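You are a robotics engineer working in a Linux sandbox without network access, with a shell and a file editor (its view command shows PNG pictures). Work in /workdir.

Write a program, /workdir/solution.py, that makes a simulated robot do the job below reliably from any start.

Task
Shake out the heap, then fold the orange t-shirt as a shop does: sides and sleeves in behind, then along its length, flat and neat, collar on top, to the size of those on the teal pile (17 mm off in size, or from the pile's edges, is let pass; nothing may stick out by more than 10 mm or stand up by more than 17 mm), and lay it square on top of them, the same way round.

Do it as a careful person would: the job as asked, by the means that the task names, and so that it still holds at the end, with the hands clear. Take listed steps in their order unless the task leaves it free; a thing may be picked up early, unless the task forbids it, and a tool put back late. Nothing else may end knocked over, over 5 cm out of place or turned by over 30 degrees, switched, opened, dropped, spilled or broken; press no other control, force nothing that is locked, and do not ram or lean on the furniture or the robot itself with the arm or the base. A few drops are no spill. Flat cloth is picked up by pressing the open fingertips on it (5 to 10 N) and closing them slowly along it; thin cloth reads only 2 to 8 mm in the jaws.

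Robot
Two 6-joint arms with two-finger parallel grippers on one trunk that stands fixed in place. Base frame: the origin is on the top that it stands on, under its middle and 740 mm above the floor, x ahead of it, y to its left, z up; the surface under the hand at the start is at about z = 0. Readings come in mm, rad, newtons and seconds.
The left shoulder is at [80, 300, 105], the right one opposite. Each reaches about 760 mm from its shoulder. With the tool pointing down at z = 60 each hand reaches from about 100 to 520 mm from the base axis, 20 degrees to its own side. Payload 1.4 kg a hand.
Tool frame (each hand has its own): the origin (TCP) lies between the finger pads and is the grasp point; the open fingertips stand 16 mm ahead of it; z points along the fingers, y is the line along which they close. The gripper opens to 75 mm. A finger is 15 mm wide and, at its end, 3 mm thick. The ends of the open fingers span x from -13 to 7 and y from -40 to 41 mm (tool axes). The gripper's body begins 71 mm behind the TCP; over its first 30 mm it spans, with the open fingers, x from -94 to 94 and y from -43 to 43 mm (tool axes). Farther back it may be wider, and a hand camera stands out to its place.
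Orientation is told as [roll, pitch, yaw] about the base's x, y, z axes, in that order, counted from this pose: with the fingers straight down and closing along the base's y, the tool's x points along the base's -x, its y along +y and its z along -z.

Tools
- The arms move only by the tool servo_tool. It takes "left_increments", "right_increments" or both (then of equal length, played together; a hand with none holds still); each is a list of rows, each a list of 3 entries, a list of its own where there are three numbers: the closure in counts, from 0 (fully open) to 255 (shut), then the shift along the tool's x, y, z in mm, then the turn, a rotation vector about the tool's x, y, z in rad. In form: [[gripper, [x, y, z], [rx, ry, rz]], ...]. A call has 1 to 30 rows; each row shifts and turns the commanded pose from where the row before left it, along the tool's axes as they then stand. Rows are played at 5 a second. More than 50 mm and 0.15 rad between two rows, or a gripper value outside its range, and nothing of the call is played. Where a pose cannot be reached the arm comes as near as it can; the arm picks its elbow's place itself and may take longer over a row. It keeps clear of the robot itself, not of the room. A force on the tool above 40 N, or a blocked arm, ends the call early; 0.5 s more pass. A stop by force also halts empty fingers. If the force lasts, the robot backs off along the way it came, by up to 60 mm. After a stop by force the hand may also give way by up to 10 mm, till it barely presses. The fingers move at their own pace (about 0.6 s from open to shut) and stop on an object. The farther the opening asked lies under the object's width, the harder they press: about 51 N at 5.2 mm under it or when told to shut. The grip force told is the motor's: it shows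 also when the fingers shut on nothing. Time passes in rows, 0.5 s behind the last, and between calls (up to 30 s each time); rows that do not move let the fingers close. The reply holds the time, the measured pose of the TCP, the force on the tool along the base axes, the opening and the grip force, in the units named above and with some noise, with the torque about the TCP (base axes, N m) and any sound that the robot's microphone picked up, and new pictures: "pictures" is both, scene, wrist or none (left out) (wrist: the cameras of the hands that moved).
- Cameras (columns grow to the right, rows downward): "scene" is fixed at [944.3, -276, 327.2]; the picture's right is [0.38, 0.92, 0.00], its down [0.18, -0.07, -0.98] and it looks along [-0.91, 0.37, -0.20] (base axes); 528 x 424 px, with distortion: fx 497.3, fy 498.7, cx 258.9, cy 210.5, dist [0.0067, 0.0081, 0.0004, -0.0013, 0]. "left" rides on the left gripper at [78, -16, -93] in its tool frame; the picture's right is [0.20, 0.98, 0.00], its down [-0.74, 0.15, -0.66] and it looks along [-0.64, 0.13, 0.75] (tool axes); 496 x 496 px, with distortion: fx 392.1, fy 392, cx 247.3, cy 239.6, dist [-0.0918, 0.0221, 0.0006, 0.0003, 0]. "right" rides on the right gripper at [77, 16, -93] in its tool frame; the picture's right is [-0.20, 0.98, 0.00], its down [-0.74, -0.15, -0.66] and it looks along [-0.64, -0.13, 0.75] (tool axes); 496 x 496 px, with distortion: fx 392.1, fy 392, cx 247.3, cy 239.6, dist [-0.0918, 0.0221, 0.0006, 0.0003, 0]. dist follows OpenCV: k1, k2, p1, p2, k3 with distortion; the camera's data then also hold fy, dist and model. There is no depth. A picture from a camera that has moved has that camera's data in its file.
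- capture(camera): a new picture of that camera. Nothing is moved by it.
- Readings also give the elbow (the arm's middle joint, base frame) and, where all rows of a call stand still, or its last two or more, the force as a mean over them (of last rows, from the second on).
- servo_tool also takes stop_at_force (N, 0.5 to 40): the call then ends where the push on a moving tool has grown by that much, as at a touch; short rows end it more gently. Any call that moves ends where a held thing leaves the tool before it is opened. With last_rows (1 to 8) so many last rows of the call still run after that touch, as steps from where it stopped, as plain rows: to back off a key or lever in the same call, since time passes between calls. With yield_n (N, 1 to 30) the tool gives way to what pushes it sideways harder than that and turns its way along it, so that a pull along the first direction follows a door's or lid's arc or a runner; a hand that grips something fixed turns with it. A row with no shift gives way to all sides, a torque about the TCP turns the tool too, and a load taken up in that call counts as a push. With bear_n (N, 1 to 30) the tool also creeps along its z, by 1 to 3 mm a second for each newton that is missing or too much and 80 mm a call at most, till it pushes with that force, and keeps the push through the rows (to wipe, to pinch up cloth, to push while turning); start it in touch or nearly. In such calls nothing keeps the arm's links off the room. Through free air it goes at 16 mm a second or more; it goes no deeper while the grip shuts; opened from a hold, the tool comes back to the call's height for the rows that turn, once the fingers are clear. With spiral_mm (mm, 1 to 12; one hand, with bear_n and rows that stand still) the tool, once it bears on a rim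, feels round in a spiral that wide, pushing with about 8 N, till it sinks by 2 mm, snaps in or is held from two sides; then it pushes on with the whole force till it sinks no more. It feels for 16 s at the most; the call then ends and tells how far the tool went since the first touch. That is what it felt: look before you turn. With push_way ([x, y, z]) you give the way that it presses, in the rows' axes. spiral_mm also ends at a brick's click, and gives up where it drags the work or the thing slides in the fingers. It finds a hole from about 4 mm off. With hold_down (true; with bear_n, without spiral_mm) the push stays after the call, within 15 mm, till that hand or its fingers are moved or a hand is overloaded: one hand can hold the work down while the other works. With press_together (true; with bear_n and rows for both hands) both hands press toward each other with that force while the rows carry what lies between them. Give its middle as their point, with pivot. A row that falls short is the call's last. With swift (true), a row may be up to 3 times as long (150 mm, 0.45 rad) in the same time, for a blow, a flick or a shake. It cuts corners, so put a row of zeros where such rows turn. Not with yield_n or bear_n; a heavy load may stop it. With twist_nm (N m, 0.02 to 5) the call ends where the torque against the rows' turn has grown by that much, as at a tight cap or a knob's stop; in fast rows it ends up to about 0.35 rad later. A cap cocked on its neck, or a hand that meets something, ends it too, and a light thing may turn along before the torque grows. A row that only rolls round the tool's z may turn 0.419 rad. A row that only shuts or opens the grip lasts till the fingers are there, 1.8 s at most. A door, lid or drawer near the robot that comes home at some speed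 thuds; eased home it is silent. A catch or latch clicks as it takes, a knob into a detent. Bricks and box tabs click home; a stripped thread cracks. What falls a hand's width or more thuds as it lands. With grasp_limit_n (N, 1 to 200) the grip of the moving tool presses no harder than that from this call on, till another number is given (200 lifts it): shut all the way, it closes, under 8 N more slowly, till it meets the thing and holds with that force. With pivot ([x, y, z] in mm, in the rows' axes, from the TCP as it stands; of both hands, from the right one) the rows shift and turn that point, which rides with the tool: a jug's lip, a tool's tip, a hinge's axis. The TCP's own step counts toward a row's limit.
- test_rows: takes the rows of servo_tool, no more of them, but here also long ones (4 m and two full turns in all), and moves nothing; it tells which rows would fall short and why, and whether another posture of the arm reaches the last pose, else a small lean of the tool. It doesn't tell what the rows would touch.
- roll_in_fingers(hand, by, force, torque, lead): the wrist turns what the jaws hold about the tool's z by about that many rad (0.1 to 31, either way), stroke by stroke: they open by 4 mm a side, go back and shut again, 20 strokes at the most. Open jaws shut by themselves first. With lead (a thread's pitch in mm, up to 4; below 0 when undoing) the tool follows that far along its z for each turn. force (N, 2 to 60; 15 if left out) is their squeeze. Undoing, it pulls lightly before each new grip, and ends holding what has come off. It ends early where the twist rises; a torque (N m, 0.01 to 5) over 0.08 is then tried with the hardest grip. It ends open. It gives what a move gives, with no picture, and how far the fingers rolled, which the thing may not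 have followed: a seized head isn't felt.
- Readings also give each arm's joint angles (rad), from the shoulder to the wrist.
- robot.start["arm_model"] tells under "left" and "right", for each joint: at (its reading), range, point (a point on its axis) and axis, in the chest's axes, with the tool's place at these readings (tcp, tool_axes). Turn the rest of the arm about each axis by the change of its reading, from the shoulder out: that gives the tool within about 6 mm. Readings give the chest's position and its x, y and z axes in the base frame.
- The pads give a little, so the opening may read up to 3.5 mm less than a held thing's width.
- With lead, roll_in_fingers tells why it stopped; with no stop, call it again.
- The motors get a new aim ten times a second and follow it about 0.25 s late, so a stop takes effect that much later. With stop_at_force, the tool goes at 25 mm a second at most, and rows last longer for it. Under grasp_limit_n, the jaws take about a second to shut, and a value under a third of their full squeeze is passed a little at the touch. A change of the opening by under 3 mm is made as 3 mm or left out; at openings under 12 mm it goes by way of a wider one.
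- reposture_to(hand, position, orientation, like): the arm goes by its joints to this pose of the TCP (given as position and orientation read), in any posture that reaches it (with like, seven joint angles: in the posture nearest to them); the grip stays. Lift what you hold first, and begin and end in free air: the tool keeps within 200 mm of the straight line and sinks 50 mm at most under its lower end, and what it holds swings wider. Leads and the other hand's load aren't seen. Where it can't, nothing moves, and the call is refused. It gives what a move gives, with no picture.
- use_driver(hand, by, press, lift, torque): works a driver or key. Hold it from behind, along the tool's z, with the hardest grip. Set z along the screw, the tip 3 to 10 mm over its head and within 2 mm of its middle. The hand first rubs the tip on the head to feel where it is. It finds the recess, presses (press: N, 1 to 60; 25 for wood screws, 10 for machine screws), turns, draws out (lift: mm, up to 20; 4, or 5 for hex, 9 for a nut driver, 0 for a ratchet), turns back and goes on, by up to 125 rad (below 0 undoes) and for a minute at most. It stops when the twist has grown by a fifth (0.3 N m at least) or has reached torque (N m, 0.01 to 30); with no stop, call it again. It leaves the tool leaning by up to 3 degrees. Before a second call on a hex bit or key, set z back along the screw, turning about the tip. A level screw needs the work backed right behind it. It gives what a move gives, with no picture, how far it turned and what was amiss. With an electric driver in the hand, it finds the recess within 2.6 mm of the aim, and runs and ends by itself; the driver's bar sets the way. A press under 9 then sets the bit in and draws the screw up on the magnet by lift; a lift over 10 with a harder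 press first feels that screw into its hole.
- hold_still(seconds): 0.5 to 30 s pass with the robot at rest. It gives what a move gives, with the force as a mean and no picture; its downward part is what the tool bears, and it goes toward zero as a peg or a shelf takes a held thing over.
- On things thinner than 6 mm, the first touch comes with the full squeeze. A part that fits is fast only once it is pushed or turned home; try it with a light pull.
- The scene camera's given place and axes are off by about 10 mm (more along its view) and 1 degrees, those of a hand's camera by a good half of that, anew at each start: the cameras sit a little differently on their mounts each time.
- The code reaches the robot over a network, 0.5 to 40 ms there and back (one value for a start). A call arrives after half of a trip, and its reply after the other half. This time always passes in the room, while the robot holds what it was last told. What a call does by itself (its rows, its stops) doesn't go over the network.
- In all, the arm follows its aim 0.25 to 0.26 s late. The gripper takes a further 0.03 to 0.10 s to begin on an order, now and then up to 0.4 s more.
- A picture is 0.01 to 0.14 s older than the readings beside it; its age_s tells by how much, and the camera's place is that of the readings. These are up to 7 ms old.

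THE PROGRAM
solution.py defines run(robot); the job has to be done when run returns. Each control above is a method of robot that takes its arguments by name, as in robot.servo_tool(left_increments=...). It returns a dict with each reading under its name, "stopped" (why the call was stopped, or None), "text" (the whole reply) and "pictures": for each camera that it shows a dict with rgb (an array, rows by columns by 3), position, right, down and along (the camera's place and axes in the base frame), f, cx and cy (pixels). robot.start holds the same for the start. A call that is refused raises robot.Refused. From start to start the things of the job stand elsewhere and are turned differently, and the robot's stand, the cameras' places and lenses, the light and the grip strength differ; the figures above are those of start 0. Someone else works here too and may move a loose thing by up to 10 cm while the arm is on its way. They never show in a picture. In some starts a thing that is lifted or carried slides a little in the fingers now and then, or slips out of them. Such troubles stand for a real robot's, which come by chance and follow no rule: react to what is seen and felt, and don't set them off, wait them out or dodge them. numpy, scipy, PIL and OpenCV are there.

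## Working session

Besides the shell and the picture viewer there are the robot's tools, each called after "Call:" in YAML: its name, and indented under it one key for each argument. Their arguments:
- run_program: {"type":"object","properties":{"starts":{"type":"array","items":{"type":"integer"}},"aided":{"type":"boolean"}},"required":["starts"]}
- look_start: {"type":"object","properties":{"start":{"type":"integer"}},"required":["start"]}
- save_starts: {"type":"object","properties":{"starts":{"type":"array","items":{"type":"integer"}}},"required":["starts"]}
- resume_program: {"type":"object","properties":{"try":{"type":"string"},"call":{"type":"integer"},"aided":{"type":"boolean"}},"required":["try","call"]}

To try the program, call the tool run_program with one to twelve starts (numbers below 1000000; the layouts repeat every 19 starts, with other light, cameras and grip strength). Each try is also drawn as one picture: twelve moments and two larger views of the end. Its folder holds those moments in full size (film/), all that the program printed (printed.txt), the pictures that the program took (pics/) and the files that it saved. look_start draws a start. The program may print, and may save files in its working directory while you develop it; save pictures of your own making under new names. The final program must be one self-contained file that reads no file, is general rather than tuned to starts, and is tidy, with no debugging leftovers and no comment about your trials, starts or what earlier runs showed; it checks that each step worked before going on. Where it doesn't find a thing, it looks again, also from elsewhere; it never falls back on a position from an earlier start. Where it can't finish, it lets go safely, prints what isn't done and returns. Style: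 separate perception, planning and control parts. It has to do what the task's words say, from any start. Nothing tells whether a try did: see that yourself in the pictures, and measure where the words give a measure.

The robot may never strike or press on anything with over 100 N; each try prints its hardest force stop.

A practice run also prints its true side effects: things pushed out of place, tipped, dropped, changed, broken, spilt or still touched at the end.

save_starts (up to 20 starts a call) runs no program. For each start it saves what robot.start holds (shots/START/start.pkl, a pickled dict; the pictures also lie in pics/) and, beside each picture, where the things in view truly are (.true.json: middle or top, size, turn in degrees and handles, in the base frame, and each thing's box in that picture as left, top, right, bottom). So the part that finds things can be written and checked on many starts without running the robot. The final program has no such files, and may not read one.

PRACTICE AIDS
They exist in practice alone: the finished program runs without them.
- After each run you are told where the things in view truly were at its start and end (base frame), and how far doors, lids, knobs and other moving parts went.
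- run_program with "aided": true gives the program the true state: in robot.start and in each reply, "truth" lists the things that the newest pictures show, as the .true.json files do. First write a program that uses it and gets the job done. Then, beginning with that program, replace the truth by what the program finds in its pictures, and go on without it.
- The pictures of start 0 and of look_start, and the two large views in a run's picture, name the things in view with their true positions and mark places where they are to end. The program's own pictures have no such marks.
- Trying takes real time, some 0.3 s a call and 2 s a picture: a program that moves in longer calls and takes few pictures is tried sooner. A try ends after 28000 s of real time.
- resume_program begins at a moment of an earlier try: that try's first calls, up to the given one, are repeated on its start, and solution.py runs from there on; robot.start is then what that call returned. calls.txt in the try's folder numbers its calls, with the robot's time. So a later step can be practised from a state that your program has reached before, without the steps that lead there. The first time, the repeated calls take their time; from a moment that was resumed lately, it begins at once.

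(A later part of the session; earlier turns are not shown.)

```bash
cd /workdir && cat src/b2_plan.py src/b3_moves.py
```

```text
# ---------------------------------------------------------------- planning: postures

TOOL_X, TOOL_Y, TOOL_Z = np.eye(3)


@dataclass
class Goal:
    """A place for the fingertips, and wishes: (tool axis, way it should point, weight in mm per rad)."""
    tip: np.ndarray
    wishes: list
    opening: float = 0.0
    firm: tuple = (5.0, 5.0, 5.0)

    def shifted(self, offset):
        return replace(self, tip=self.tip + offset)

    def flipped(self):
        """The same goal with the two fingers changed over."""
        return replace(self, wishes=[(axis * [-1, -1, 1], way, weight) for axis, way, weight in self.wishes])


class Body:
    """An arm at given readings as a set of balls, with how the joints move them."""
    HAND = np.array([[-44, 0, -140], [-44, 0, -90], [-60, 22, -85], [-60, -22, -85], [-20, 0, -35],
                     [30, 0, -110], [78, 0, -93], [0, 0, 5]], float)
    RADII = np.array([45, 45, 65, 54, 36, 36, 40, 50, 40, 40, 40, 45, 45, 45, 45, 35, 35, 22, 15, 30, 12.0])
    MOVED = np.arange(6) < np.array([0, 0, 0, 1, 2, 2, 2, 2, 3, 3, 3, 3, 4] + [6] * 8)[:, None]
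    BASE, WRIST = slice(0, 7), slice(12, None)

    def __init__(self, arm, q):
        tcp, tool, points, axes = chain = arm.chain(q)
        rotation, shift = arm.correction(arm.posture(q, chain))
        self.tip, self.tool = rotation @ (tcp + tool @ TIP) + shift, rotation @ tool
        foot, forearm = lifted(arm.foot, 0), points[3] - points[2]
        share = np.array([[0.25], [0.5], [0.75], [1.0]])
        self.balls = np.vstack([foot + [[0, -70, 0], [0, 70, 0], [0, 0, 35]], points[1],
                                points[1] + share * (points[2] - points[1]),
                                points[2] + share * forearm + (1 - share) * 55 * unit(cross(forearm, axes[2])),
                                points[4], tcp + self.HAND @ tool.T])
        self.heights = self.balls @ rotation[2] + shift[2]
        self.motion = cross(axes, self.balls[:, None] - points) * self.MOVED[..., None]
        self.tip_motion, self.axes = cross(axes, self.tip - points), axes


class Postures:
    """Finds joint readings that meet goals and keep clear of the robot, the table and the pile."""
    POLE = np.array([[14 - 0.084 * z, 0, z, 30] for z in range(0, 560, 40)])
    ARM_GAP, BODY_GAP, TABLE_GAP, JOINT_GAP = 38.0, 18.0, 6.0, 0.1

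    def __init__(self, arms):
        self.arms, self.obstacles = arms, np.zeros((0, 4))

    def terms(self, q, bodies, goals):
        """Weighted misfits and their slopes by both arms' joints; the hard ones and the soft ones."""
        hard, soft = [], []

        def add(kind, misfit, weight, **slopes_by_hand):
            slope = np.zeros((len(misfit), 12))
            for name, block in slopes_by_hand.items():
                slope[:, 6 * HANDS.index(name):][:, :6] = block
            kind.append(weight * np.c_[misfit, slope])

        def too_near(first, radii, second, gap):
            offset = first[:, None] - second[:, :3]
            distance = np.linalg.norm(offset, axis=2)
            short = distance - radii[:, None] - second[:, 3] - gap
            i, j = np.nonzero(short < 0)
            return i, j, short[i, j], (offset[i, j] / distance[i, j, None])[:, None]

        for hand, goal in goals.items():
            body, limits = bodies[hand], self.arms[hand].limits
            add(hard, body.tip - goal.tip, np.c_[list(goal.firm)], **{hand: body.tip_motion.T})
            for axis, way, weight in goal.wishes:
                now = body.tool @ axis
                add(soft, now - way, weight, **{hand: cross(body.axes, now).T})
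            over = q[hand] - np.clip(q[hand], limits[:, 0] + self.JOINT_GAP, limits[:, 1] - self.JOINT_GAP)
            add(hard, over, 1500, **{hand: np.diag(over != 0)})
            balls, radii, motion = (part[Body.WRIST] for part in (body.balls, Body.RADII, body.motion))
            i, j, short, way = too_near(balls, radii, np.c_[body.balls, Body.RADII][Body.BASE], self.BODY_GAP)
            add(hard, short, 3, **{hand: ((motion[i] - body.motion[j]) * way).sum(2)})
            i, _, short, way = too_near(body.balls[4:], Body.RADII[4:], self.POLE, self.BODY_GAP)
            add(hard, short, 3, **{hand: (body.motion[4:][i] * way).sum(2)})
            i, _, short, way = too_near(balls[:-1], radii[:-1], self.obstacles, self.TABLE_GAP)
            add(hard, short, 3, **{hand: (motion[i] * way).sum(2)})
            short = (body.heights - Body.RADII)[Body.WRIST][:-1] - self.TABLE_GAP
            add(hard, short[short < 0], 3, **{hand: motion[:-1][short < 0, :, 2]})
        if len(bodies) == 2:
            left, right = bodies["left"], bodies["right"]
            i, j, short, way = too_near(left.balls, Body.RADII, np.c_[right.balls, Body.RADII], self.ARM_GAP)
            add(hard, short, 3, left=(left.motion[i] * way).sum(2), right=-(right.motion[j] * way).sum(2))
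        return np.vstack(hard), np.vstack([np.zeros((0, 13))] + soft)

    def solve(self, goals, start, rounds=25, stay=6.0):
        """Readings near the start that meet the goals, how far they miss (about mm), and the wishes' cost.

        Hands that have a start but no goal stand still and are kept clear of.
        """
        q = {hand: np.array(angles, float) for hand, angles in start.items()}
        free = np.repeat([hand in goals for hand in HANDS], 6)
        bodies = {hand: Body(self.arms[hand], q[hand]) for hand in q}
        best, damping = None, 400.0
        for _ in range(rounds):
            hard, soft = self.terms(q, bodies, goals)
            drift = stay * np.concatenate([q[hand] - start[hand] for hand in HANDS if hand in goals])
            cost = hard[:, 0] @ hard[:, 0] + soft[:, 0] @ soft[:, 0] + drift @ drift
            if best is None or cost < best[0]:
                settled = best is not None and best[0] - cost < 0.01 * cost + 0.02
                best, damping = (cost, q, hard, soft, drift), damping / 3
                if settled:
                    break
            else:
                damping = damping * 6 + 300
            _, q, hard, soft, drift = best
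            terms = np.vstack([hard, soft])
            slope = terms[:, 1:][:, free]
            change = np.zeros(12)
            change[free] = -np.linalg.solve(slope.T @ slope + (damping + stay ** 2) * np.eye(free.sum()),
                                            slope.T @ terms[:, 0] + stay * drift)
            change *= min(1.0, 0.35 / max(np.abs(change).max(), 1e-9))
            q = {hand: angles + change[6 * HANDS.index(hand):][:6] for hand, angles in q.items()}
            bodies = {hand: Body(self.arms[hand], q[hand]) if hand in goals else bodies[hand] for hand in q}
        _, q, hard, soft, _ = best
        return q, np.linalg.norm(hard[:, 0]) / 3, np.linalg.norm(soft[:, 0])

    def follow(self, courses, start):
        """Paths along the hands' lists of goals, with the worst miss and the worst cost on the way."""
        paths, q, miss, cost = {hand: [] for hand in courses}, start, 0.0, 0.0
        for goals in zip(*courses.values()):
            q, this_miss, this_cost = self.solve(dict(zip(courses, goals)), q)
            miss, cost = max(miss, this_miss), max(cost, this_cost)
            for hand, goal in zip(courses, goals):
                paths[hand].append((q[hand], goal.opening))
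        return paths, miss, cost

    def search(self, courses, others, limit=300.0):
        """The best way to begin these courses: its cost, its readings, and the hands that do it flipped."""
        options = {hand: self.beginnings(hand, course, limit) for hand, course in courses.items()}
        best = np.inf, None, ()
        for choice in sorted(itertools.product(*options.values()), key=lambda parts: max(p[0] for p in parts)):
            if max(part[0] for part in choice) < best[0]:
                start = {**others, **{hand: part[1] for hand, part in zip(courses, choice)}}
                flipped = [hand for hand, part in zip(courses, choice) if part[2]]
                paths, miss, cost = self.follow({hand: [goal.flipped() if hand in flipped else goal for goal in course]
                                                 for hand, course in courses.items()}, start)
                if 10 * miss + cost < best[0]:
                    best = 10 * miss + cost, {hand: path[0][0] for hand, path in paths.items()}, flipped
        return best

    def beginnings(self, hand, course, limit):
        """Ways for one hand alone to begin a course: (cost, readings, flipped)."""
        arm, first, found = self.arms[hand], course[0], []
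        rough = replace(first, wishes=[wish for wish in first.wishes if wish[0][2]])
        q = self.solve({hand: rough}, {hand: arm.seed(first.tip, 0.0)}, stay=1.0)[0][hand]
        _, tool, _, axes = arm.chain(q)
        for flipped in (False, True):
            goals = [goal.flipped() if flipped else goal for goal in course]
            axis, way, _ = next(wish for wish in goals[0].wishes if not wish[0][2])
            roll = wrap(q[5] + np.arctan2(cross(tool @ axis, way) @ axes[5], (tool @ axis) @ way))
            if abs(roll) < 2.7:
                start, miss, cost = self.solve({hand: goals[0]}, {hand: np.r_[q[:5], roll]}, 40, stay=1.0)
                if 10 * miss + cost < limit:
                    _, miss, cost = self.follow({hand: goals}, start)
                    found.append((10 * miss + cost, start[hand], flipped))
        return [option for option in found if option[0] < limit]

    def transit(self, ends, start, lowest):
        """Paths through free air to the end readings: evenly by the joints, bent round what is in the way."""
        paths, miss, q = {hand: [] for hand in ends}, 0.0, dict(start)
        count = int(max(np.abs(ends[hand] - start[hand]).max() for hand in ends) / 0.25) + 1
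        for left in range(count, 1, -1):
            q.update({hand: q[hand] + (ends[hand] - q[hand]) / left for hand in ends})
            tips = {hand: self.arms[hand].true_pose(q[hand])[0] for hand in ends}
            goals = {hand: Goal(lifted(tip, max(tip[2], lowest)), [], firm=(0.1, 0.1, 5.0 * (tip[2] < lowest) + 0.1))
                     for hand, tip in tips.items()}
            q, this_miss, _ = self.solve(goals, q, stay=40.0)
            miss = max(miss, this_miss)
            for hand in ends:
                paths[hand].append(q[hand])
        return {hand: paths[hand] + [ends[hand]] for hand in ends}, miss


# ---------------------------------------------------------------- planning: the hands' courses

SIDES = {"left": 1, "right": -1}


@dataclass
class Jaws:
    """A hand at a side edge of a piece of cloth (side: 1 toward +v, -1 toward -v).

    The tips are at u, z, and v out from the middle. The fingers lean from straight down toward
    the middle, and roll about their own axis. They turn toward +u by toe within the plane of
    the pads, and by skew about the vertical.
    """
    frame: Frame
    side: int
    u: float
    v: float
    z: float
    lean: float
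    roll: float = 0.0
    toe: float = 0.0
    skew: float = 0.0
    opening: float = 0.0

    def goal(self):
        along, across = Frame(self.frame.origin, self.frame.angle + self.side * self.skew).axes
        ahead, inward = lifted(along, 0), lifted(-self.side * across, 0)
        pointing = np.sin(self.lean) * inward - np.cos(self.lean) * UP
        pointing = np.cos(self.toe) * pointing + np.sin(self.toe) * ahead
        closing = np.cos(self.lean) * inward + np.sin(self.lean) * UP
        closing = -self.side * (np.cos(self.roll) * closing - np.sin(self.roll) * ahead)
        return Goal(lifted(self.frame.world([self.u, self.side * self.v]), self.z),
                    [(TOOL_Z, pointing, 30), (TOOL_Y, unit(closing - pointing * (closing @ pointing)), 60)],
                    self.opening)

    def moved(self, out=0.0, up=0.0):
        """Drawn back along the fingers till it is so much farther out, and raised."""
        return replace(self, u=self.u - out * np.tan(self.skew), v=self.v + out, z=self.z + up)

    def opened(self, opening):
        """At another opening, with the lower fingertip in the same place."""
        half = (opening - self.opening) / 2
        return replace(self.moved(-half * np.cos(self.lean) * np.cos(self.skew), half * np.sin(self.lean)),
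                       opening=opening)

    def toward(self, other, steps):
        """Even steps from here to another pose."""
        def numbers(jaws, angle):
            return np.r_[jaws.frame.origin, angle, jaws.u, jaws.v, jaws.z,
                         jaws.lean, jaws.roll, jaws.toe, jaws.skew, jaws.opening]

        angle = self.frame.angle
        ends = numbers(self, angle), numbers(other, angle + wrap(other.frame.angle - angle))
        return [Jaws(Frame(row[:2], row[2]), self.side, *row[3:]) for row in np.linspace(*ends, steps + 1)[1:]]


def goals_of(poses):
    return {hand: [jaws.goal() for jaws in course] for hand, course in poses.items()}


def upright(tip, across, opening):
    """Fingers straight down, closing along a level line."""
    return Goal(tip, [(TOOL_Y, lifted(across, 0), 150), (TOOL_Z, -UP, 20)], opening)


class SideFold:
    """One side and its sleeve folded in: the hand pinches the cuff and lays it across the back."""
    CUFF = np.array([119.0, 246.8])         # the place on the cuff's edge that is taken
    OUTWARD = unit([0.54, 0.84])
    SLEEVE = np.array([125.0, 225.0])
    SPAN, MARGIN = 29.0, 4.0

    def __init__(self, side, first):
        self.side, mirror = side, np.array([1, side])
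        self.line, self.land = (90.0, 14.0) if first else (85.0, 22.0)
        self.outward, self.sleeve = self.OUTWARD * mirror, self.SLEEVE * mirror
        self.inner = self.CUFF * mirror - (self.SPAN + self.MARGIN) * self.outward
        self.edge = np.array([self.outward[1], -self.outward[0]])
        self.onward = self.outward * [-1, 1]

    def grip(self, sleeve, share_open):
        """The inner finger stays in its place while the outer one closes on it."""
        middle = sleeve.world(self.inner + self.outward * self.SPAN * share_open / 2)
        return upright(lifted(middle, 2.0), self.outward @ sleeve.axes, self.SPAN * share_open)

    def course(self, shirt, sleeve, tool, start, held, steps):
        """Goals over the shirt for a tool that stands at the start and holds this point of the pattern."""
        end = shirt.world([held[0] - 15, self.side * (2 * self.line + 10) - held[1]])
        first = bearing(self.edge @ sleeve.axes)
        swing = wrap(bearing((self.edge * [1, -1]) @ shirt.axes) - first)
        edge_in_tool, goals = tool.T @ lifted(heading(first), 0), []
        for time in np.linspace(0, 1, steps + 1)[1:]:
            share, rise = (1 - np.cos(np.pi * time)) / 2, np.sin(np.pi * time)
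            tip = lifted(start + share * (end - start) + 20 * rise * shirt.axes[0], 4 + (self.land - 4) * time + 50 * rise)
            pointing = unit(lifted(np.tan(0.7 * time) * self.onward @ shirt.axes, -1))
            goals.append(Goal(tip, [(edge_in_tool, lifted(heading(first + swing * share), 0), 40),
                                    (TOOL_Z, pointing, 20)]))
        return goals

    def outline(self, shirt):
        """The whole move in a few goals."""
        across = lifted(self.outward @ shirt.axes, 0)
        tool = np.c_[cross(across, -UP), across, -UP]
        return [self.grip(shirt, 0.5)] + self.course(shirt, shirt, tool, shirt.world(self.inner), self.inner, 5)


class CollarFold:
    """The strip folded in half: both hands pinch its shoulders and take them over to the hem."""
    GRIP_U, LEAN, OPENING, MARGIN, BITE = 48.0, 0.5, 36.0, 7.0, 15.0
    HEIGHT, BEYOND, POWER = 185.0, 30.0, 1.6

    def __init__(self, strip, length, width):
        self.length = length
        self.open = {hand: Jaws(strip, side, self.GRIP_U, width / 2 + self.MARGIN, 1.0, self.LEAN, np.pi)
                     .opened(self.OPENING) for hand, side in SIDES.items()}
        self.held = {hand: replace(jaws, v=width / 2 - self.BITE, z=24.0, lean=0.6, opening=0.0)
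                     for hand, jaws in self.open.items()}

    def arch(self, steps):
        """Over to the hem, rolling with the cloth."""
        courses = {hand: [] for hand in HANDS}
        for (hand, held), angle in itertools.product(self.held.items(), np.linspace(0, np.pi, steps + 1)[1:]):
            shape, foot = (2.0, held.z) if angle < np.pi / 2 else (self.POWER, 26.0)
            way = heading(angle) / np.linalg.norm(heading(angle), shape)
            courses[hand].append(replace(
                held, u=held.u + (self.length + self.BEYOND - 2 * held.u) * (1 - way[0]) / 2,
                z=foot + (self.HEIGHT - foot) * way[1], lean=np.interp(angle, [0, 1.57, 3.14], [held.lean, 1.2, 1.15]),
                roll=np.interp(angle, [0, 1.57, 2.3, 3.14], [np.pi, 1.57, 1.1, 0.1])))
        return courses

    def outline(self):
        arch = self.arch(8)
        return goals_of({hand: [self.open[hand], self.held[hand]] + arch[hand] for hand in HANDS})


PILE_TOP = 42.0


class Carry:
    """The packet taken from both sides behind the collar, carried hanging, and draped on the pile."""
    LEAN, OPENING, GAP, DEPTH, BITE = 1.25, 54.0, 12.0, 20.0, 17.0
    GRIP_U, SKEW, STEEP, TAUT, SLACK = 80.0, 1.0, 1.36, 0.95, 0.0
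    SLANTS = list(itertools.product((-0.6, -0.3, 0.0, 0.3, 0.6, 0.8), (0.3, 0.6, 0.9, 1.2)))

    def __init__(self, packet, length, width, pile, slants):
        """The packet's frame lies at its collar end, the pile's in its middle. Slants: (toe, lean) on the pile."""
        self.hang = length - self.GRIP_U
        self.edge, self.held, self.laid = {}, {}, {}
        for hand, side in SIDES.items():
            toe, lean = slants[hand]
            skew = self.SKEW * toe
            self.edge[hand] = Jaws(packet, side, self.GRIP_U - self.BITE * np.tan(skew), width / 2, 1.0, self.LEAN, skew=skew)
            self.held[hand] = self.edge[hand].moved(-self.BITE, 22.0)
            self.laid[hand] = Jaws(pile, side, self.GRIP_U - length / 2, width / 2 - self.BITE,
                                   PILE_TOP + 18, lean, toe=toe)

    @classmethod
    def best_slant(cls, postures, hand, pile):
        """How the hand best stands at its side of the pile, and the cost of that."""
        options = []
        for toe, lean in cls.SLANTS:
            carry = cls(pile, 229.0, 186.0, pile, dict.fromkeys(HANDS, (toe, lean)))
            course = [carry.laid[hand].moved(40, 10)] + carry.drape(3)[hand][::-1]
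            cost = postures.search(goals_of({hand: course}), {})[0]
            options.append((cost + 6 * abs(toe) + 10 * abs(lean - 1.15), (toe, lean)))
        return min(options)[::-1]

    def scooping(self, depth, up=0.0, share_open=1.0):
        return {hand: edge.moved(-depth, up).opened(self.OPENING * share_open) for hand, edge in self.edge.items()}

    def drape(self, steps):
        """From where the hanging fold meets the pile's far edge, round that edge and down."""
        return {hand: [replace(jaws, u=jaws.u + self.hang * (1 - np.cos(angle)),
                               z=jaws.z + (self.TAUT * self.hang - 10) * np.sin(angle))
                       for angle in np.linspace(self.STEEP, 0, steps + 1)] for hand, jaws in self.laid.items()}

    def stations(self):
        """Lifted, over the pile, and where the drape begins."""
        first = {hand: course[0] for hand, course in self.drape(1).items()}
        height = PILE_TOP + self.hang + 25
        return [{hand: replace(jaws, u=jaws.u + 60, z=height) for hand, jaws in self.held.items()},
                {hand: replace(jaws, z=height) for hand, jaws in first.items()}, first]

    def outline(self):
        (up, over, _), drape = self.stations(), self.drape(3)
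        return goals_of({hand: [self.scooping(-self.GAP)[hand], self.scooping(self.DEPTH)[hand], up[hand]]
                         + up[hand].toward(over[hand], 4) + drape[hand] for hand in HANDS})


def pile_as_balls(pile):
    spots = itertools.product(np.linspace(-95, 95, 5), np.linspace(-75, 75, 4))
    return np.array([[*pile.world(spot), PILE_TOP - 25, 30.0] for spot in spots])


def slide_courses(presses, start, end, z, opening, steps):
    """Goals for hands that press cloth, each at (point, bearing of its fingers' line) in the cloth's frame."""
    frames = [Frame(row[:2], row[2]) for row in np.linspace(*(np.r_[f.origin, f.angle] for f in (start, end)), steps + 1)]
    return {hand: [upright(lifted(frame.world(point), z), heading(frame.angle + line), opening) for frame in frames]
            for hand, (point, line) in presses.items()}
```

```bash
cd /workdir && cat src/c_control.py src/d_survey.py src/e_skills.py
```

```text
# ---------------------------------------------------------------- control

def closure(opening):
    return int(np.clip(round(255 * (1 - opening / FULL_OPEN)), 0, 255))


class Driver:
    """Moves the arms along paths given in true coordinates, and keeps what they report.

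    A path is a list of (joint readings, opening in mm), one for each row.
    """
    ROW_MM, ROW_RAD = 48.0, 0.145

    def __init__(self, robot):
        self.robot, self.reply = robot, robot.start
        chest = np.array(self.reply["chest position"])
        self.arms = {hand: Arm(self.reply["arm_model"][hand], chest) for hand in HANDS}
        self.postures, self.aim, self.told = Postures(self.arms), {}, {}
        self.opening = {hand: FULL_OPEN for hand in HANDS}
        for hand in HANDS:
            self.take_up(hand)

    def joints(self, hand):
        return np.array(self.reply[hand + "_joint angles"])[Arm.JOINTS]

    def pose(self, hand):
        return self.arms[hand].true_pose(self.joints(hand))

    def aimed(self, hand):
        return self.arms[hand].true_pose(self.aim[hand])

    def width(self, hand):
        return self.reply[hand + "_gripper_width"]

    def take_up(self, hand):
        """Count the next rows from where the hand stands."""
        self.aim[hand] = self.joints(hand)
        self.told[hand] = self.arms[hand].chain(self.aim[hand])[:2]

    def rows_between(self, hand, first, second, pace=1.0):
        (p0, r0), (p1, r1) = (self.arms[hand].chain(q)[:2] for q in (first, second))
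        return max(np.linalg.norm(p1 - p0) / self.ROW_MM, np.linalg.norm(turn_between(r0, r1)) / self.ROW_RAD) / pace

    def play(self, paths, pictures="none", swift=False, **options):
        """Play the hands' paths together. Returns whether they were played to the end as asked."""
        count = max(len(path) for path in paths.values())
        paths = {hand: path + path[-1:] * (count - len(path)) for hand, path in paths.items()}
        last, steps = {hand: self.aim[hand] for hand in paths}, []
        for k in range(count):
            for parts in itertools.count(1):
                cuts = {hand: np.linspace(last[hand], path[k][0], parts + 1) for hand, path in paths.items()}
                if all(self.rows_between(hand, *pair, 3 if swift else 1) <= 1
                       for hand, cut in cuts.items() for pair in zip(cut, cut[1:])):
                    break
            steps += [{hand: (cuts[hand][part + 1], path[k][1]) for hand, path in paths.items()} for part in range(parts)]
            last = {hand: path[k][0] for hand, path in paths.items()}
        if swift:
            options["swift"] = True
        for first in range(0, len(steps), 30):
            rows = {hand + "_increments": [self.row(hand, *step[hand]) for step in steps[first:first + 30]]
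                    for hand in paths}
            self.reply = self.robot.servo_tool(pictures=pictures if first + 30 >= len(steps) else "none",
                                               **rows, **options)
            short = [hand for hand in paths if hand + " hand out of reach" in self.reply["text"]]
            if short or self.reply["stopped"]:
                for hand in paths if self.reply["stopped"] else short:
                    self.take_up(hand)
                return False
        return True

    def row(self, hand, q, opening):
        (p0, r0), (p1, r1) = self.told[hand], self.arms[hand].chain(q)[:2]
        self.told[hand], self.aim[hand], self.opening[hand] = (p1, r1), q, opening
        return [closure(opening), (r0.T @ (p1 - p0)).tolist(), (r0.T @ turn_between(r0, r1)).tolist()]

    def travel(self, ends, openings=None, lowest=75.0, pictures="none"):
        """Take empty hands through free air to these readings."""
        routes, _ = self.postures.transit(ends, self.aim, lowest)
        count = len(next(iter(routes.values())))
        paths, last = {hand: [] for hand in ends}, dict(self.aim)
        for k in range(count):
            rows = int(max(self.rows_between(hand, last[hand], routes[hand][k], 2) for hand in ends)) + 1
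            for hand in ends:
                opening = (openings or self.opening)[hand]
                paths[hand] += [(q, opening) for q in np.linspace(last[hand], routes[hand][k], rows + 1)[1:]]
                last[hand] = routes[hand][k]
        return self.play({hand: path + path[-1:] * (1 if pictures == "none" else 2) for hand, path in paths.items()},
                         pictures, swift=True)

    def follow(self, courses, pictures="none", **options):
        """Take the hands along lists of goals."""
        paths, miss, _ = self.postures.follow(courses, self.aim)
        return self.play(paths, pictures, **options) and miss < 8

    def straight(self, hand, tip, rows, opening=None):
        """Goals along a straight line, with the tool as it stands."""
        start, tool = self.aimed(hand)
        wishes = [(TOOL_Y, tool[:, 1], 100), (TOOL_Z, tool[:, 2], 30)]
        return [Goal(place, wishes, self.opening[hand] if opening is None else opening)
                for place in np.linspace(start, tip, rows + 1)[1:]]

    def still(self, hand, rows=1, opening=None):
        return [(self.aim[hand], self.opening[hand] if opening is None else opening)] * rows


class Eyes:
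    """Aims the hand cameras and takes views."""
    WRISTS = {1: (1.45, 1.2, 1.9), -1: (1.45, 1.94, -1.9)}     # rolled either way, the camera looks down
    FREE_RAY = np.array([0.0, -0.25, 1.0])                      # the middle of what the fingers leave free
    PARK = np.array([-0.45, -0.15, 1.6, 1.4, 1.57, 0.0])

    def __init__(self, driver):
        self.driver, self.mount, self.fingers = driver, {}, {}
        for hand in HANDS:
            place, axes = View(driver.reply["pictures"][hand]).given
            tcp, tool = driver.told[hand]
            self.mount[hand] = tool.T @ (place - tcp) - TIP, tool.T @ axes

    def posture_for(self, hand, target, roll, height=410.0):
        """Joint readings from which the hand's camera looks down on the target."""
        arm = self.driver.arms[hand]
        place, axes = self.mount[hand]

        def misfit(q):
            tip, tool = arm.true_pose(np.r_[q, self.WRISTS[roll]])
            eye, ray = tip + tool @ place, tool @ axes @ self.FREE_RAY
            hit = eye[:2] - ray[:2] * eye[2] / min(ray[2], -0.2)
            return np.r_[hit - target, 2 * (eye[2] - height), 3000 * min(0.0, q[1] + 0.42), 3000 * max(0.0, q[1] - 0.45)]

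        q = np.array([bearing(target - arm.foot) * arm.axes[0, 2] - 0.35 * roll, -0.2, 1.5])
        for _ in range(12):
            residual, jacobian = slopes(misfit, q)
            q = q - np.clip(np.linalg.lstsq(jacobian, residual, rcond=None)[0], -0.25, 0.25)
        return np.r_[q, self.WRISTS[roll]]

    def park(self, *hands):
        self.driver.travel({hand: self.PARK for hand in hands}, dict.fromkeys(hands, FULL_OPEN))

    def look_from(self, postures):
        """Move the given hands to these joint readings and take their cameras' views."""
        driver = self.driver
        if not driver.travel(postures, dict.fromkeys(postures, FULL_OPEN), pictures="wrist"):
            driver.play({hand: driver.still(hand, 2, FULL_OPEN) for hand in postures}, "wrist")
        return [self.view(hand) for hand in postures]

    def view(self, hand):
        driver = self.driver
        view = View(driver.reply["pictures"][hand], driver.arms[hand], driver.joints(hand))
        if hand in self.fingers:
            view.labels[self.fingers[hand]] = HIDDEN
        for other in HANDS:
            tcp, _, points, _ = driver.arms[other].chain(driver.joints(other))
            foot = lifted(points[0], 0)
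            view.hide_links([foot, *points[1:3]] if other == hand else [foot, *points[1:], tcp])
        return view

    def look_at(self, hand, target, roll=None, height=410.0):
        if roll is None:
            roll = 1 if self.driver.aim[hand][5] > 0 else -1
        return self.look_from({hand: self.posture_for(hand, np.asarray(target), roll, height)})[0]


def survey(driver, eyes):
    """Look over the table, find the flat shirt, and calibrate both arms on it."""
    arms, views = driver.arms, []
    eyes.park(*HANDS)
    for swing in (-0.9, -0.35, 0.1):
        views += eyes.look_from({hand: np.r_[swing, -0.2, 1.45, Eyes.WRISTS[1]] for hand in HANDS})
    for hand, other in (HANDS, HANDS[::-1]):
        driver.travel({other: np.r_[-0.6, -0.2, 1.45, Eyes.WRISTS[1]]})
        views += eyes.look_from({hand: np.r_[0.6, -0.2, 1.45, Eyes.WRISTS[1]]})
    shirt, agreement = match_pattern(whole_table(views, CLOTH_Z))
    if shirt is None:
        raise Trouble("no orange shirt was found")
    corners = shirt.world([[410, 140], [410, -140], [120, 190], [120, -190]])
    for hand, other in (HANDS[::-1], HANDS):
        arm = arms[hand]
        eyes.park(other)
        reach = np.linalg.norm(corners - arm.foot, axis=1)
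        for roll in (1, -1):
            for k in np.argsort(reach * -roll):
                if 230 < reach[k] < 700:
                    views.append(eyes.look_at(hand, corners[k], roll))
        for k in np.argsort(np.abs(reach - 440))[:2]:
            out = unit(corners[k] - arm.foot)
            tip = arm.foot + out * np.clip(reach[k] - 20, 260, 500)
            goal = Goal(lifted(tip, 130), [(TOOL_Y, cross(UP, lifted(out, 0)), 50), (TOOL_Z, unit(lifted(0.42 * out, -1)), 50)])
            q, miss, _ = driver.postures.solve({hand: goal}, {hand: arm.seed(tip, 0.0)}, stay=1.0)
            if miss < 2 and reach[k] < 640:
                views += eyes.look_from(q)
    eyes.park(*HANDS)
    tips = {}
    for hand in HANDS:
        own = [view for view in views if view.arm is arms[hand]]
        mask, tips[hand] = find_fingers(own)
        eyes.fingers[hand] = grown(mask, 3)
        for view in own:
            view.labels[eyes.fingers[hand]] = HIDDEN
    shirt, misfit = calibrate(arms, views, tips, shirt)
    return shirt, misfit, agreement, views




class Hands:
    """What the hands do to cloth: pinch, scoop, let go, pat and slide."""
    FEASIBLE = 80.0

    def __init__(self, driver):
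        self.driver, self.postures = driver, driver.postures
        self.flipped, self.bias = (), {}

    def paths(self, courses, start=None):
        """Joint paths along goals, with the fingers' order and the corrections found for this move."""
        fitted = {hand: [(goal.flipped() if hand in self.flipped else goal).shifted(self.bias[hand]) for goal in course]
                  for hand, course in courses.items()}
        return self.postures.follow(fitted, start or self.driver.aim)[0]

    def move(self, courses, push=0.0, pictures="none"):
        """Follow goals, pressing down with so many newtons."""
        arms = self.driver.arms
        return self.driver.play({hand: [(arms[hand].pressing(q, push), opening) for q, opening in path]
                                 for hand, path in self.paths(courses).items()}, pictures)

    def glide(self, first, second, steps, pictures="none"):
        return self.move(goals_of({hand: first[hand].toward(second[hand], steps) + [second[hand]] for hand in first}),
                         pictures=pictures)

    def correct(self, goals, axes=(1, 1, 0)):
        """Aim the next moves off by most of what the hands now miss these goals by."""
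        for hand, goal in goals.items():
            self.bias[hand] = self.bias[hand] + 0.7 * np.clip(goal.tip - self.driver.pose(hand)[0], -12, 12) * axes

    def prepare(self, outline, height=70.0):
        """Choose the postures for a move. Returns the readings at its beginning, and those above it."""
        cost, q, self.flipped = self.postures.search(outline, self.driver.aim)
        say('   plan cost', round(cost, 1), self.flipped)
        if cost > self.FEASIBLE:
            raise Trouble("the arms cannot reach")
        self.bias = {hand: np.zeros(3) for hand in HANDS}
        rising = {hand: [course[0].shifted(z * UP) for z in (height / 2, height)] for hand, course in outline.items()}
        return q, {hand: path[-1][0] for hand, path in self.paths(rising, {**self.driver.aim, **q}).items()}

    def begin(self, outline, height=70.0):
        """Bring the hands to hover over the beginning of a move."""
        _, above = self.prepare(outline, height)
        first = {hand: course[0] for hand, course in outline.items()}
        lowest = height + min(goal.tip[2] for goal in first.values())
        if not self.driver.travel(above, {hand: goal.opening for hand, goal in first.items()}, lowest):
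            raise Trouble("the way was blocked")

    def descend(self, goals, last=14.0):
        """Come down to just over these goals, and take out what the hands miss them by."""
        self.move({hand: [goal.shifted(z * UP) for z in (45, 30, last, last)] for hand, goal in goals.items()})
        self.correct(goals)

    def widths(self):
        return [self.driver.width(hand) for hand in HANDS]

    def pinch(self, hand, grip):
        """Press the open fingertips on the cloth and close them slowly. Returns where the inner one landed."""
        self.descend({hand: grip(1.0)})
        self.move({hand: [grip(1.0)]})
        self.move({hand: [grip(1.0)] * 2}, 7.0)
        outward = unit(grip(1.0).tip - grip(0.0).tip)
        landed = self.driver.pose(hand)[0] - outward * self.driver.width(hand) / 2
        self.move({hand: [grip(share).shifted(-8 * outward) for share in (*np.linspace(1, 0, 7)[1:], 0)]}, 7.0)
        return landed[:2]

    def nip(self, fold):
        """Stand the outer fingers on the table beside the cloth's edges, and close them over those."""
        self.descend({hand: jaws.goal() for hand, jaws in fold.open.items()})
        self.move(goals_of({hand: [jaws.moved(0, 6), jaws, jaws] for hand, jaws in fold.open.items()}), 0.5, PICS)
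        say('   low', [low_tip(self.driver, h, k.frame) for h, k in fold.open.items()], [k.opened(0).v for k in fold.open.values()])
        shut = {hand: replace(jaws.moved(-6), opening=0.0) for hand, jaws in fold.open.items()}
        self.move(goals_of({hand: jaws.toward(shut[hand], 6) + [shut[hand]] for hand, jaws in fold.open.items()}), 1.0, PICS)
        self.glide(shut, fold.held, 3, PICS)

    def scoop(self, carry):
        """Slide the lower fingers under the packet's sides, and close the upper ones down on it."""
        def course(poses):
            return goals_of({hand: [pose[hand] for pose in poses] for hand in HANDS})

        self.descend({hand: jaws.goal() for hand, jaws in carry.scooping(-carry.GAP).items()}, 10.0)
        depths = np.r_[-carry.GAP, np.linspace(-carry.GAP, carry.DEPTH, 8), carry.DEPTH]
        done = self.move(course([carry.scooping(depth) for depth in depths]), 0.5, PICS)
        say('   low', [low_tip(self.driver, h, k.frame) for h, k in carry.edge.items()], carry.edge['left'].v)
        done = done and self.move(course([carry.scooping(carry.DEPTH, 0, share)
                                          for share in (*np.linspace(1, 0, 8)[1:], 0)]), 2.0, PICS)
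        say('   shut', [low_tip(self.driver, h, k.frame) for h, k in carry.edge.items()])
        return done and self.glide(carry.scooping(carry.DEPTH, 3, 0), carry.held, 4, PICS)

    def slip_out(self, poses, out=45.0, rise=6.0):
        """Open the upper fingers and draw the lower ones out from under the cloth's sides."""
        courses = {}
        for hand, jaws in poses.items():
            wide = jaws.opened(26.0)
            away = replace(wide, v=wide.v + out, z=wide.z + rise)
            courses[hand] = jaws.toward(wide, 2) + [wide] + wide.toward(away, 6) + away.toward(away.moved(5, 70), 2)
        self.move(goals_of(courses), pictures=PICS)

    def let_go(self, hand, way):
        """Open a pinch and draw the fingers back out of the cloth."""
        driver = self.driver
        driver.play({hand: driver.still(hand, 2, 34.0)})
        back = driver.aimed(hand)[0] + lifted(30 * way, 15)
        driver.follow({hand: driver.straight(hand, back, 4) + driver.straight(hand, back + 50 * UP, 1)})

    def pat(self, points, z, height, hands=HANDS, force=6.0):
        """Press the cloth flat at these points, with the hand that reaches them best."""
        driver, options = self.driver, []
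        for hand in hands:
            arm, stands, total = driver.arms[hand], [], 0.0
            for point in points:
                goal = Goal(lifted(point, z), [(TOOL_Y, cross(UP, lifted(unit(point - arm.foot), 0)), 60), (TOOL_Z, -UP, 20)])
                q, miss, cost = self.postures.solve({hand: goal}, {**driver.aim, hand: arm.seed(point, 0.0)}, stay=1.0)
                total += min(10 * miss + cost, 100)
                if 10 * miss + cost < 40:
                    stands.append((goal.tip, q[hand]))
            options.append((total, hand, stands))
        _, hand, stands = min(options, key=lambda option: option[0])
        arm, path = driver.arms[hand], []
        for tip, low in stands:
            tool = arm.true_pose(low)[1]
            wishes = [(TOOL_Y, tool[:, 1], 60), (TOOL_Z, tool[:, 2], 20)]
            near, middle, top = (self.postures.solve({hand: Goal(tip + up * UP, wishes)}, {hand: low})[0][hand]
                                 for up in (6, 0.45 * height, height))
            press = arm.pressing(low, force)
            path += [(q, 20.0) for q in (top, top, middle, near, press, press, middle, top)]
        if path and driver.travel({hand: path[0][0]}, {hand: 20.0}, z + height + 25):
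            driver.play({hand: path})
        return hand

    def slide(self, presses, start, end, z, force, opening=70.0):
        """Press on the cloth and take it along over the table from one frame to another."""
        self.begin(slide_courses(presses, start, end, z, opening, 6))
        steps = int(max(np.linalg.norm(end.origin - start.origin) / 12, abs(end.angle - start.angle) / 0.09)) + 2
        courses = slide_courses(presses, start, end, z, opening, steps)
        self.descend({hand: course[0] for hand, course in courses.items()}, 25.0)
        self.move({hand: [course[0].shifted(8 * UP)] for hand, course in courses.items()})
        self.move({hand: course[:1] + course + course[-1:] for hand, course in courses.items()}, force)
        self.move({hand: [course[-1].shifted(up * UP) for up in (10, 40, 75)] for hand, course in courses.items()})
```

```bash
cd /workdir && cat src/x_dev.py dev/e24.py; cat dev/load.py
```

```text
import pickle, time, os, sys
np.set_printoptions(precision=1, suppress=True, linewidth=200)
T0 = time.time()
LOG = open('log.txt', 'w')
def say(*a):
    print(*a, file=LOG, flush=True)
def things(reply, name='orange'):
    t = reply.get('truth') or []
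    t = t['things'] if isinstance(t, dict) else t
    return [x for x in t if name in x['name']]
_play = Driver.play
NCALL = [0]
def play(self, paths, *a, **k):
    ok = _play(self, paths, *a, **k)
    r = self.reply
    for h in paths:
        p, R = self.pose(h); c, _ = self.aimed(h)
        say(f"  [{NCALL[0]}] {sys._getframe(1).f_code.co_name + '<' + sys._getframe(2).f_code.co_name:18s} t={r['clock']:.1f} real={time.time()-T0:.0f} {h[0]} aim{c} off{p-c} z{np.round(R[:,2]*100).astype(int)} F{np.array(r[h+'_wrist_force'])} w={r[h+'_gripper_width']}", '' if ok else 'FAIL %s %s' % (r['stopped'], [x for x in r['text'].split('\n') if 'reach' in x]))
    return ok
Driver.play = play
class Counted:
    def __init__(s, r): s.r = r; s.start = r.start; s.Refused = r.Refused
    def __getattr__(s, n):
        def f(*a, **k):
            NCALL[0] += 1
            return getattr(s.r, n)(*a, **k)
        return f
def tell(d, frame, tag):
    for x in things(d.reply):
        say(tag, 'own', np.c_[frame.local(np.array(x['own_corners'])), np.array(x['own_corners'])[:, 2]].round().astype(int).tolist(), 'neck', frame.local(x['neck']).round(), 'top', x['top_z'], 'open', x['lies_open'], {k: v for k, v in x.items() if k not in ('own_corners', 'neck', 'top_z', 'lies_open', 'corners', 'centre', 'name', 'box')})
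def draw(views, frame, name, z=8, ur=(-60, 500), vr=(-300, 300)):
    t = TopView(views, frame, ur, vr, z, 1.0); im = t.rgb.copy()
    for v in (-94.5, 94.5): im[::6, int(v - vr[0])] = (0, 0, 255)
    for u in (0, 217, 434):
        if ur[0] < u < ur[1]: im[int(u - ur[0]), ::6] = (0, 0, 255)
    cv2.imwrite(name + '.png', im[..., ::-1])
import re
START = int(re.findall(r'start(\d+)', os.getcwd())[-1]) if 'start' in os.getcwd() else -1
def setup(robot):
    f = f'/workdir/cache/{START}.pkl'
    r = Counted(robot)
    if os.path.exists(f):
        s, e, sh, fingers = pickle.load(open(f, 'rb'))
        now = robot.start; r.start = s
        d = Driver(r); eyes = Eyes(d); d.reply = now; eyes.fingers = fingers
        for h in HANDS: d.arms[h].errors = e[h]; d.take_up(h); d.opening[h] = 75. if d.width(h) > 20 else 0.
        shirt = Frame(*sh)
        if now['clock'] == 0: eyes.park(*HANDS)
    else:
        d = Driver(r); eyes = Eyes(d)
        shirt, misfit, agree, views = survey(d, eyes)
        pickle.dump((robot.start, {h: d.arms[h].errors for h in HANDS}, (shirt.origin, shirt.angle), eyes.fingers), open(f, 'wb'))
    return d, eyes, shirt
def snap(d, name, *cams):
    for c in cams:
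        cv2.imwrite(f'{name}_{c}.png', d.robot.capture(camera=c)['pictures'][c]['rgb'][..., ::-1])
def overview(d, eyes, shirt, name, z=8):
    V = []
    for h, pts in (('left', [(110, 90), (340, 90)]), ('right', [(110, -90), (340, -90)])):
        for p in pts: V.append(eyes.look_at(h, shirt.world(p), 1))
        eyes.park(h)
    draw(V, shirt, name, z); tell(d, shirt, name)
    return V
PICS = 'none'
def low_tip(d, h, f):
    tip, tool = d.pose(h); low = tip - np.sign(tool[2, 1]) * tool[:, 1] * d.width(h) / 2
    return np.r_[f.local(low), low[2], d.width(h)].round(1).tolist()
def widths(V, frame, z=8, us=(20, 60, 120, 200, 280, 350, 420)):
    t = TopView(V, frame, (-60, 500), (-300, 300), z, 2.0); b = t.blob(ORANGE)
    return [(int(t.v[b[int((u + 60) / 2)]].min()), int(t.v[b[int((u + 60) / 2)]].max())) if b[int((u + 60) / 2)].any() else (0, 0) for u in us]
def measure(V, frame, z=10):
    t = TopView(V, frame, (-100, 520), (-250, 250), z, 2.0); b = t.blob(ORANGE)
    rows = np.nonzero(b.sum(1) > 25)[0]; rows = rows[len(rows) // 8: -len(rows) // 8]
    mid = np.array([t.v[b[r]][[0, -1]].mean() for r in rows]); k, c = np.polyfit(t.u[rows], mid, 1)
    f = Frame(frame.world([0, c]), frame.angle + np.arctan(k)); p = f.local(frame.world(t.uv[b]))
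    u0, u1 = np.percentile(p[:, 0], [.1, 99.5]); w = np.median(b[rows].sum(1)) * 2
    return Frame(f.world([u0, 0]), f.angle), u1 - u0, w
def pile_now(d, eyes, near):
    eyes.look_at('left', near, 1)
    x = max(things(d.reply, 'teal'), key=lambda x: x['centre'][2])
    return Frame(np.array(x['centre'][:2]), wrap(np.radians(x['yaw'] - 90)))
def fold_side(d, eyes, H, shirt, side, hand, land):
    fold = SideFold(side, land < 20)
    q, above = H.prepare({hand: fold.outline(shirt)}, 55.)
    view = eyes.look_from(above)[0]
    sleeve, agree = find_part([view], shirt, fold.sleeve, 75, 24, .2, cell=1.0)
    landed = H.pinch(hand, lambda s: fold.grip(sleeve, s))
    tip, tool = d.pose(hand); w = d.width(hand)
    d.follow({hand: fold.course(Frame(shirt.origin + tip[:2] - landed, shirt.angle), sleeve, tool, tip[:2], sleeve.local(landed), 16)})
    say('RESULT fold', side, round(agree, 2), sleeve.local(landed) - fold.inner, w, d.width(hand))
    H.let_go(hand, -fold.onward @ shirt.axes)
def sides(d, eyes, H, shirt):
    for sg in (-1, 1):
        h, name = HANDS[sg < 0], 'm%d' % (1 + (sg > 0))
        fold_side(d, eyes, H, shirt, sg, h, 14 if sg < 0 else 22)
        keep = (lambda uv: uv[:, 1] > -50) if sg < 0 else (lambda uv: np.abs(uv[:, 1]) < 58)
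        V = [eyes.look_at(h, shirt.world([u, 20 * sg]), 1) for u in (110, 340)]
        shirt = refit(V, shirt, keep)
        W = [k[sg > 0] for k in widths(V, shirt)]
        line = np.polyfit((20, 60, 120, 200, 280, 350, 420), W, 1)
        pts = [[u, np.polyval(line, u) - 12 * sg] for u in np.linspace(415, 30, 8)] + [[100, 15 * sg], [120, -35 * sg], [160, -5 * sg]]
        H.pat([shirt.world(p) for p in pts], 3., 45 if sg < 0 else 55, [h])
        V = [eyes.look_at(h, shirt.world([u, 0]), 1) for u in (110, 340)]; eyes.park(h)
        shirt = refit(V, shirt, keep); draw(V, shirt, name)
        say('RESULT', name, W, [k[sg > 0] for k in widths(V, shirt)])
    say('STAGE1 at call', NCALL[0])
    return shirt, V
def packet(d, eyes, f, name, z=12):
    V = [eyes.look_at(h, f.world([110, 0]), 1) if not eyes.park(HANDS[h == 'left']) else 0 for h in ('right', 'left')]; f, L, W = measure(V, f, z); f, L, W = measure(V, f, z)
    draw(V, f, name, z + 3, (-80, 320), (-200, 200)); say('RESULT', name, f.origin, round(f.angle, 2), round(L), W); tell(d, f, 'RESULT ' + name); eyes.park('left')
    return f, L, W
def collar(d, eyes, H, shirt, V):
    f, L, W = measure(V, shirt, 6); t = TopView(V, f, (40, 65), (-150, 150), 5, 1.); c = t.v[t.blob(ORANGE).mean(0) > .5]
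    say('RESULT strip', round(L), W, 'shoulders', c[0], c[-1]); f = Frame(f.world([0, (c[0] + c[-1]) / 2]), f.angle - (c[0] + c[-1]) / 2 / L)
    fold = CollarFold(f, L, c[-1] - c[0])
    H.begin(fold.outline()); H.nip(fold); say('RESULT nip', H.widths())
    arch = fold.arch(32); H.move(goals_of(arch), pictures=PICS); say('RESULT over', H.widths())
    H.slip_out({h: a[-1] for h, a in arch.items()}); eyes.park(*HANDS)
    say('STAGE2 at call', NCALL[0], f.origin, f.angle)
    return packet(d, eyes, Frame(f.world([L + 25, 0]), f.angle + np.pi), 'packet')
def turn_packet(d, eyes, H, f, L, goal, force):
    start = Frame(f.world([L / 2, 0]), f.angle); options = []
    for h in HANDS:
        for way in (-1, 1):
            end = Frame(goal.origin, start.angle + way * ((way * (goal.angle - start.angle)) % (2 * np.pi) + .15))
            for line in np.arange(6) * np.pi / 6:
                presses = {h: (np.zeros(2), line)}
                options.append((d.postures.search(slide_courses(presses, start, end, 8., 70., 6), d.aim)[0] + 3 * abs(end.angle - start.angle), h, line, end))
    cost, h, line, end = min(options, key=lambda o: o[0]); say('RESULT turn', round(cost), h, round(line, 2), round(end.angle - start.angle, 2))
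    H.slide({h: (np.zeros(2), line)}, start, end, 8., force); eyes.park(h)
    say('STAGE3 at call', NCALL[0])
    return packet(d, eyes, Frame(goal.world([-L / 2, 0]), goal.angle), 'turned')
def extent(p, name):
    rows = [p[np.abs(p[:, 0] - u) < 4, 1] for u in (-85, -60, -30, 0, 40, 85)]; cols = [p[np.abs(p[:, 1] - v) < 4, 0] for v in (-70, 0, 70)]
    c, s, a = cv2.minAreaRect(np.float32(p)); a = (a + 45) % 90 - 45
    say('RESULT', name, 'box u', p[:, 0].min(), p[:, 0].max(), 'v', p[:, 1].min(), p[:, 1].max(), 'rect', np.round(c), np.round(sorted(s)), round(a, 1), 'sides', [(int(r.min()), int(r.max())) for r in rows if len(r)], 'ends', [(int(r.min()), int(r.max())) for r in cols if len(r)])
def around(eyes, pile):
    return [eyes.look_at('left', pile.world(p), 1) for p in ((-110, -90), (150, -90), (150, 130), (-110, 130))]
def last(d, eyes, H, f, L, W, pile):
    slants = {h: Carry.best_slant(d.postures, h, pile) for h in HANDS}; say('RESULT slants', [(s[0], round(s[1])) for s in slants.values()])
    carry = Carry(f, L, W, pile, {h: s[0] for h, s in slants.items()})
    H.begin(carry.outline()); ok = H.scoop(carry); say('RESULT scoop', ok, H.widths())
    H.bias = {h: np.zeros(3) for h in HANDS}
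    if Carry.SLACK:
        low = {h: replace(k, z=65., v=k.v - Carry.SLACK) for h, k in carry.held.items()}; up = {h: replace(k, z=150.) for h, k in low.items()}
        over = {h: replace(k, z=150., v=k.v - Carry.SLACK) for h, k in carry.laid.items()}; near = {h: replace(k, z=PILE_TOP + 60) for h, k in over.items()}
        H.glide(carry.held, low, 6, 'both'); H.glide(low, up, 6, 'both'); tell(d, f, 'RESULT lifted'); H.glide(up, over, 20, 'both'); tell(d, pile, 'RESULT over')
        H.glide(over, near, 5, 'both'); H.correct({h: k.goal() for h, k in near.items()}, (1, 1, 1)); H.glide(near, carry.laid, 6, 'both')
    else:
        low = {h: replace(k, z=65.) for h, k in carry.held.items()}; up, over, first = carry.stations(); drape = carry.drape(16)
        H.glide(carry.held, low, 4, 'both'); tell(d, f, 'RESULT lifted'); say('check at call', NCALL[0])
        H.glide(low, up, 8, 'both'); tell(d, f, 'RESULT up'); H.glide(up, over, 20, 'both'); tell(d, pile, 'RESULT over')
        for a, b in ((0, 5), (5, 10), (10, 14), (14, 17)):
            H.move(goals_of({h: c[a:b] + c[b - 1:b] for h, c in drape.items()}), pictures='both'); tell(d, pile, 'drape')
            if b == 14: H.correct({h: c[b - 1].goal() for h, c in drape.items()}, (1, 1, 1))
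    say('RESULT end', [low_tip(d, h, pile) for h in HANDS], 'want', round(carry.laid['left'].u), carry.laid['left'].v, H.widths())
    H.slip_out(carry.laid); eyes.park(*HANDS)
    collar = Frame(pile.world([-114.5, 0]), pile.angle)
    V = around(eyes, pile); draw(V, collar, 'laid', 62, (-80, 320), (-200, 200)); tell(d, collar, 'RESULT laid'); extent(footprint(V, pile, ORANGE, range(40, 84, 4)), 'laid')
    H.pat([collar.world([u, v]) for u, vs in ((205, (-70, 70)), (130, (70, -70)), (60, (-70, 0, 70))) for v in vs], 52., 60., ['left'])
    V = around(eyes, pile); draw(V, collar, 'patted', 62, (-80, 320), (-200, 200)); tell(d, collar, 'RESULT patted'); extent(footprint(V, pile, ORANGE, range(40, 84, 4)), 'patted')
    eyes.park(*HANDS)
def run(robot):
    global PICS
    d, eyes, shirt = setup(robot); H = Hands(d); PICS = 'both'
    pile = pile_now(d, eyes, np.array([330., 400])); V = around(eyes, pile); eyes.park('left'); d.postures.obstacles = pile_as_balls(pile)
    extent(footprint(V, pile, TEAL, range(4, 44, 4)), 'pile'); extent(footprint(V, pile, TEAL, range(28, 44, 4)), 'top'); draw(V, Frame(pile.world([-114.5, 0]), pile.angle), 'pile', 38, (-80, 320), (-200, 200))
    Hands.FEASIBLE = 150.
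    if START in (5, 4): Carry.SLANTS = list(itertools.product((0., .3), (.1, .3, .6, .9, 1.2)))
    if START == 17: Carry.SLACK, Carry.GRIP_U = 22., 108.
    if START == 4: Carry.GRIP_U = 70.
    shirt, V = sides(d, eyes, H, shirt)
    f, L, W = collar(d, eyes, H, shirt, V)
    f, L, W = turn_packet(d, eyes, H, f, L, Frame(np.array([330., -20]), -.1), 8.)
    last(d, eyes, H, f, L, W, pile)
import sys,pickle,os
src=''.join(open('/workdir/src/'+f).read() for f in('a_head.py','b_percept.py','b2_plan.py','b3_moves.py','c_control.py','d_survey.py'))
exec(src)
np.set_printoptions(precision=1, suppress=True, linewidth=200)
def load_survey(run):
    s,V,e,sh,f=pickle.load(open(run+'/survey.pkl','rb'))
    arms={h:Arm(s['arm_model'][h],np.array(s['chest position'])) for h in HANDS}
    for h in HANDS: arms[h].errors=e[h]
    views=[]
    for rgb,lab,lens,dist,given,post,h in V:
        v=View.__new__(View);v.rgb,v.labels,v.lens,v.distortion,v.given,v.posture,v.arm=rgb,lab,lens,dist,given,post,arms[h];views.append(v)
    return s,arms,views,Frame(*sh)
```

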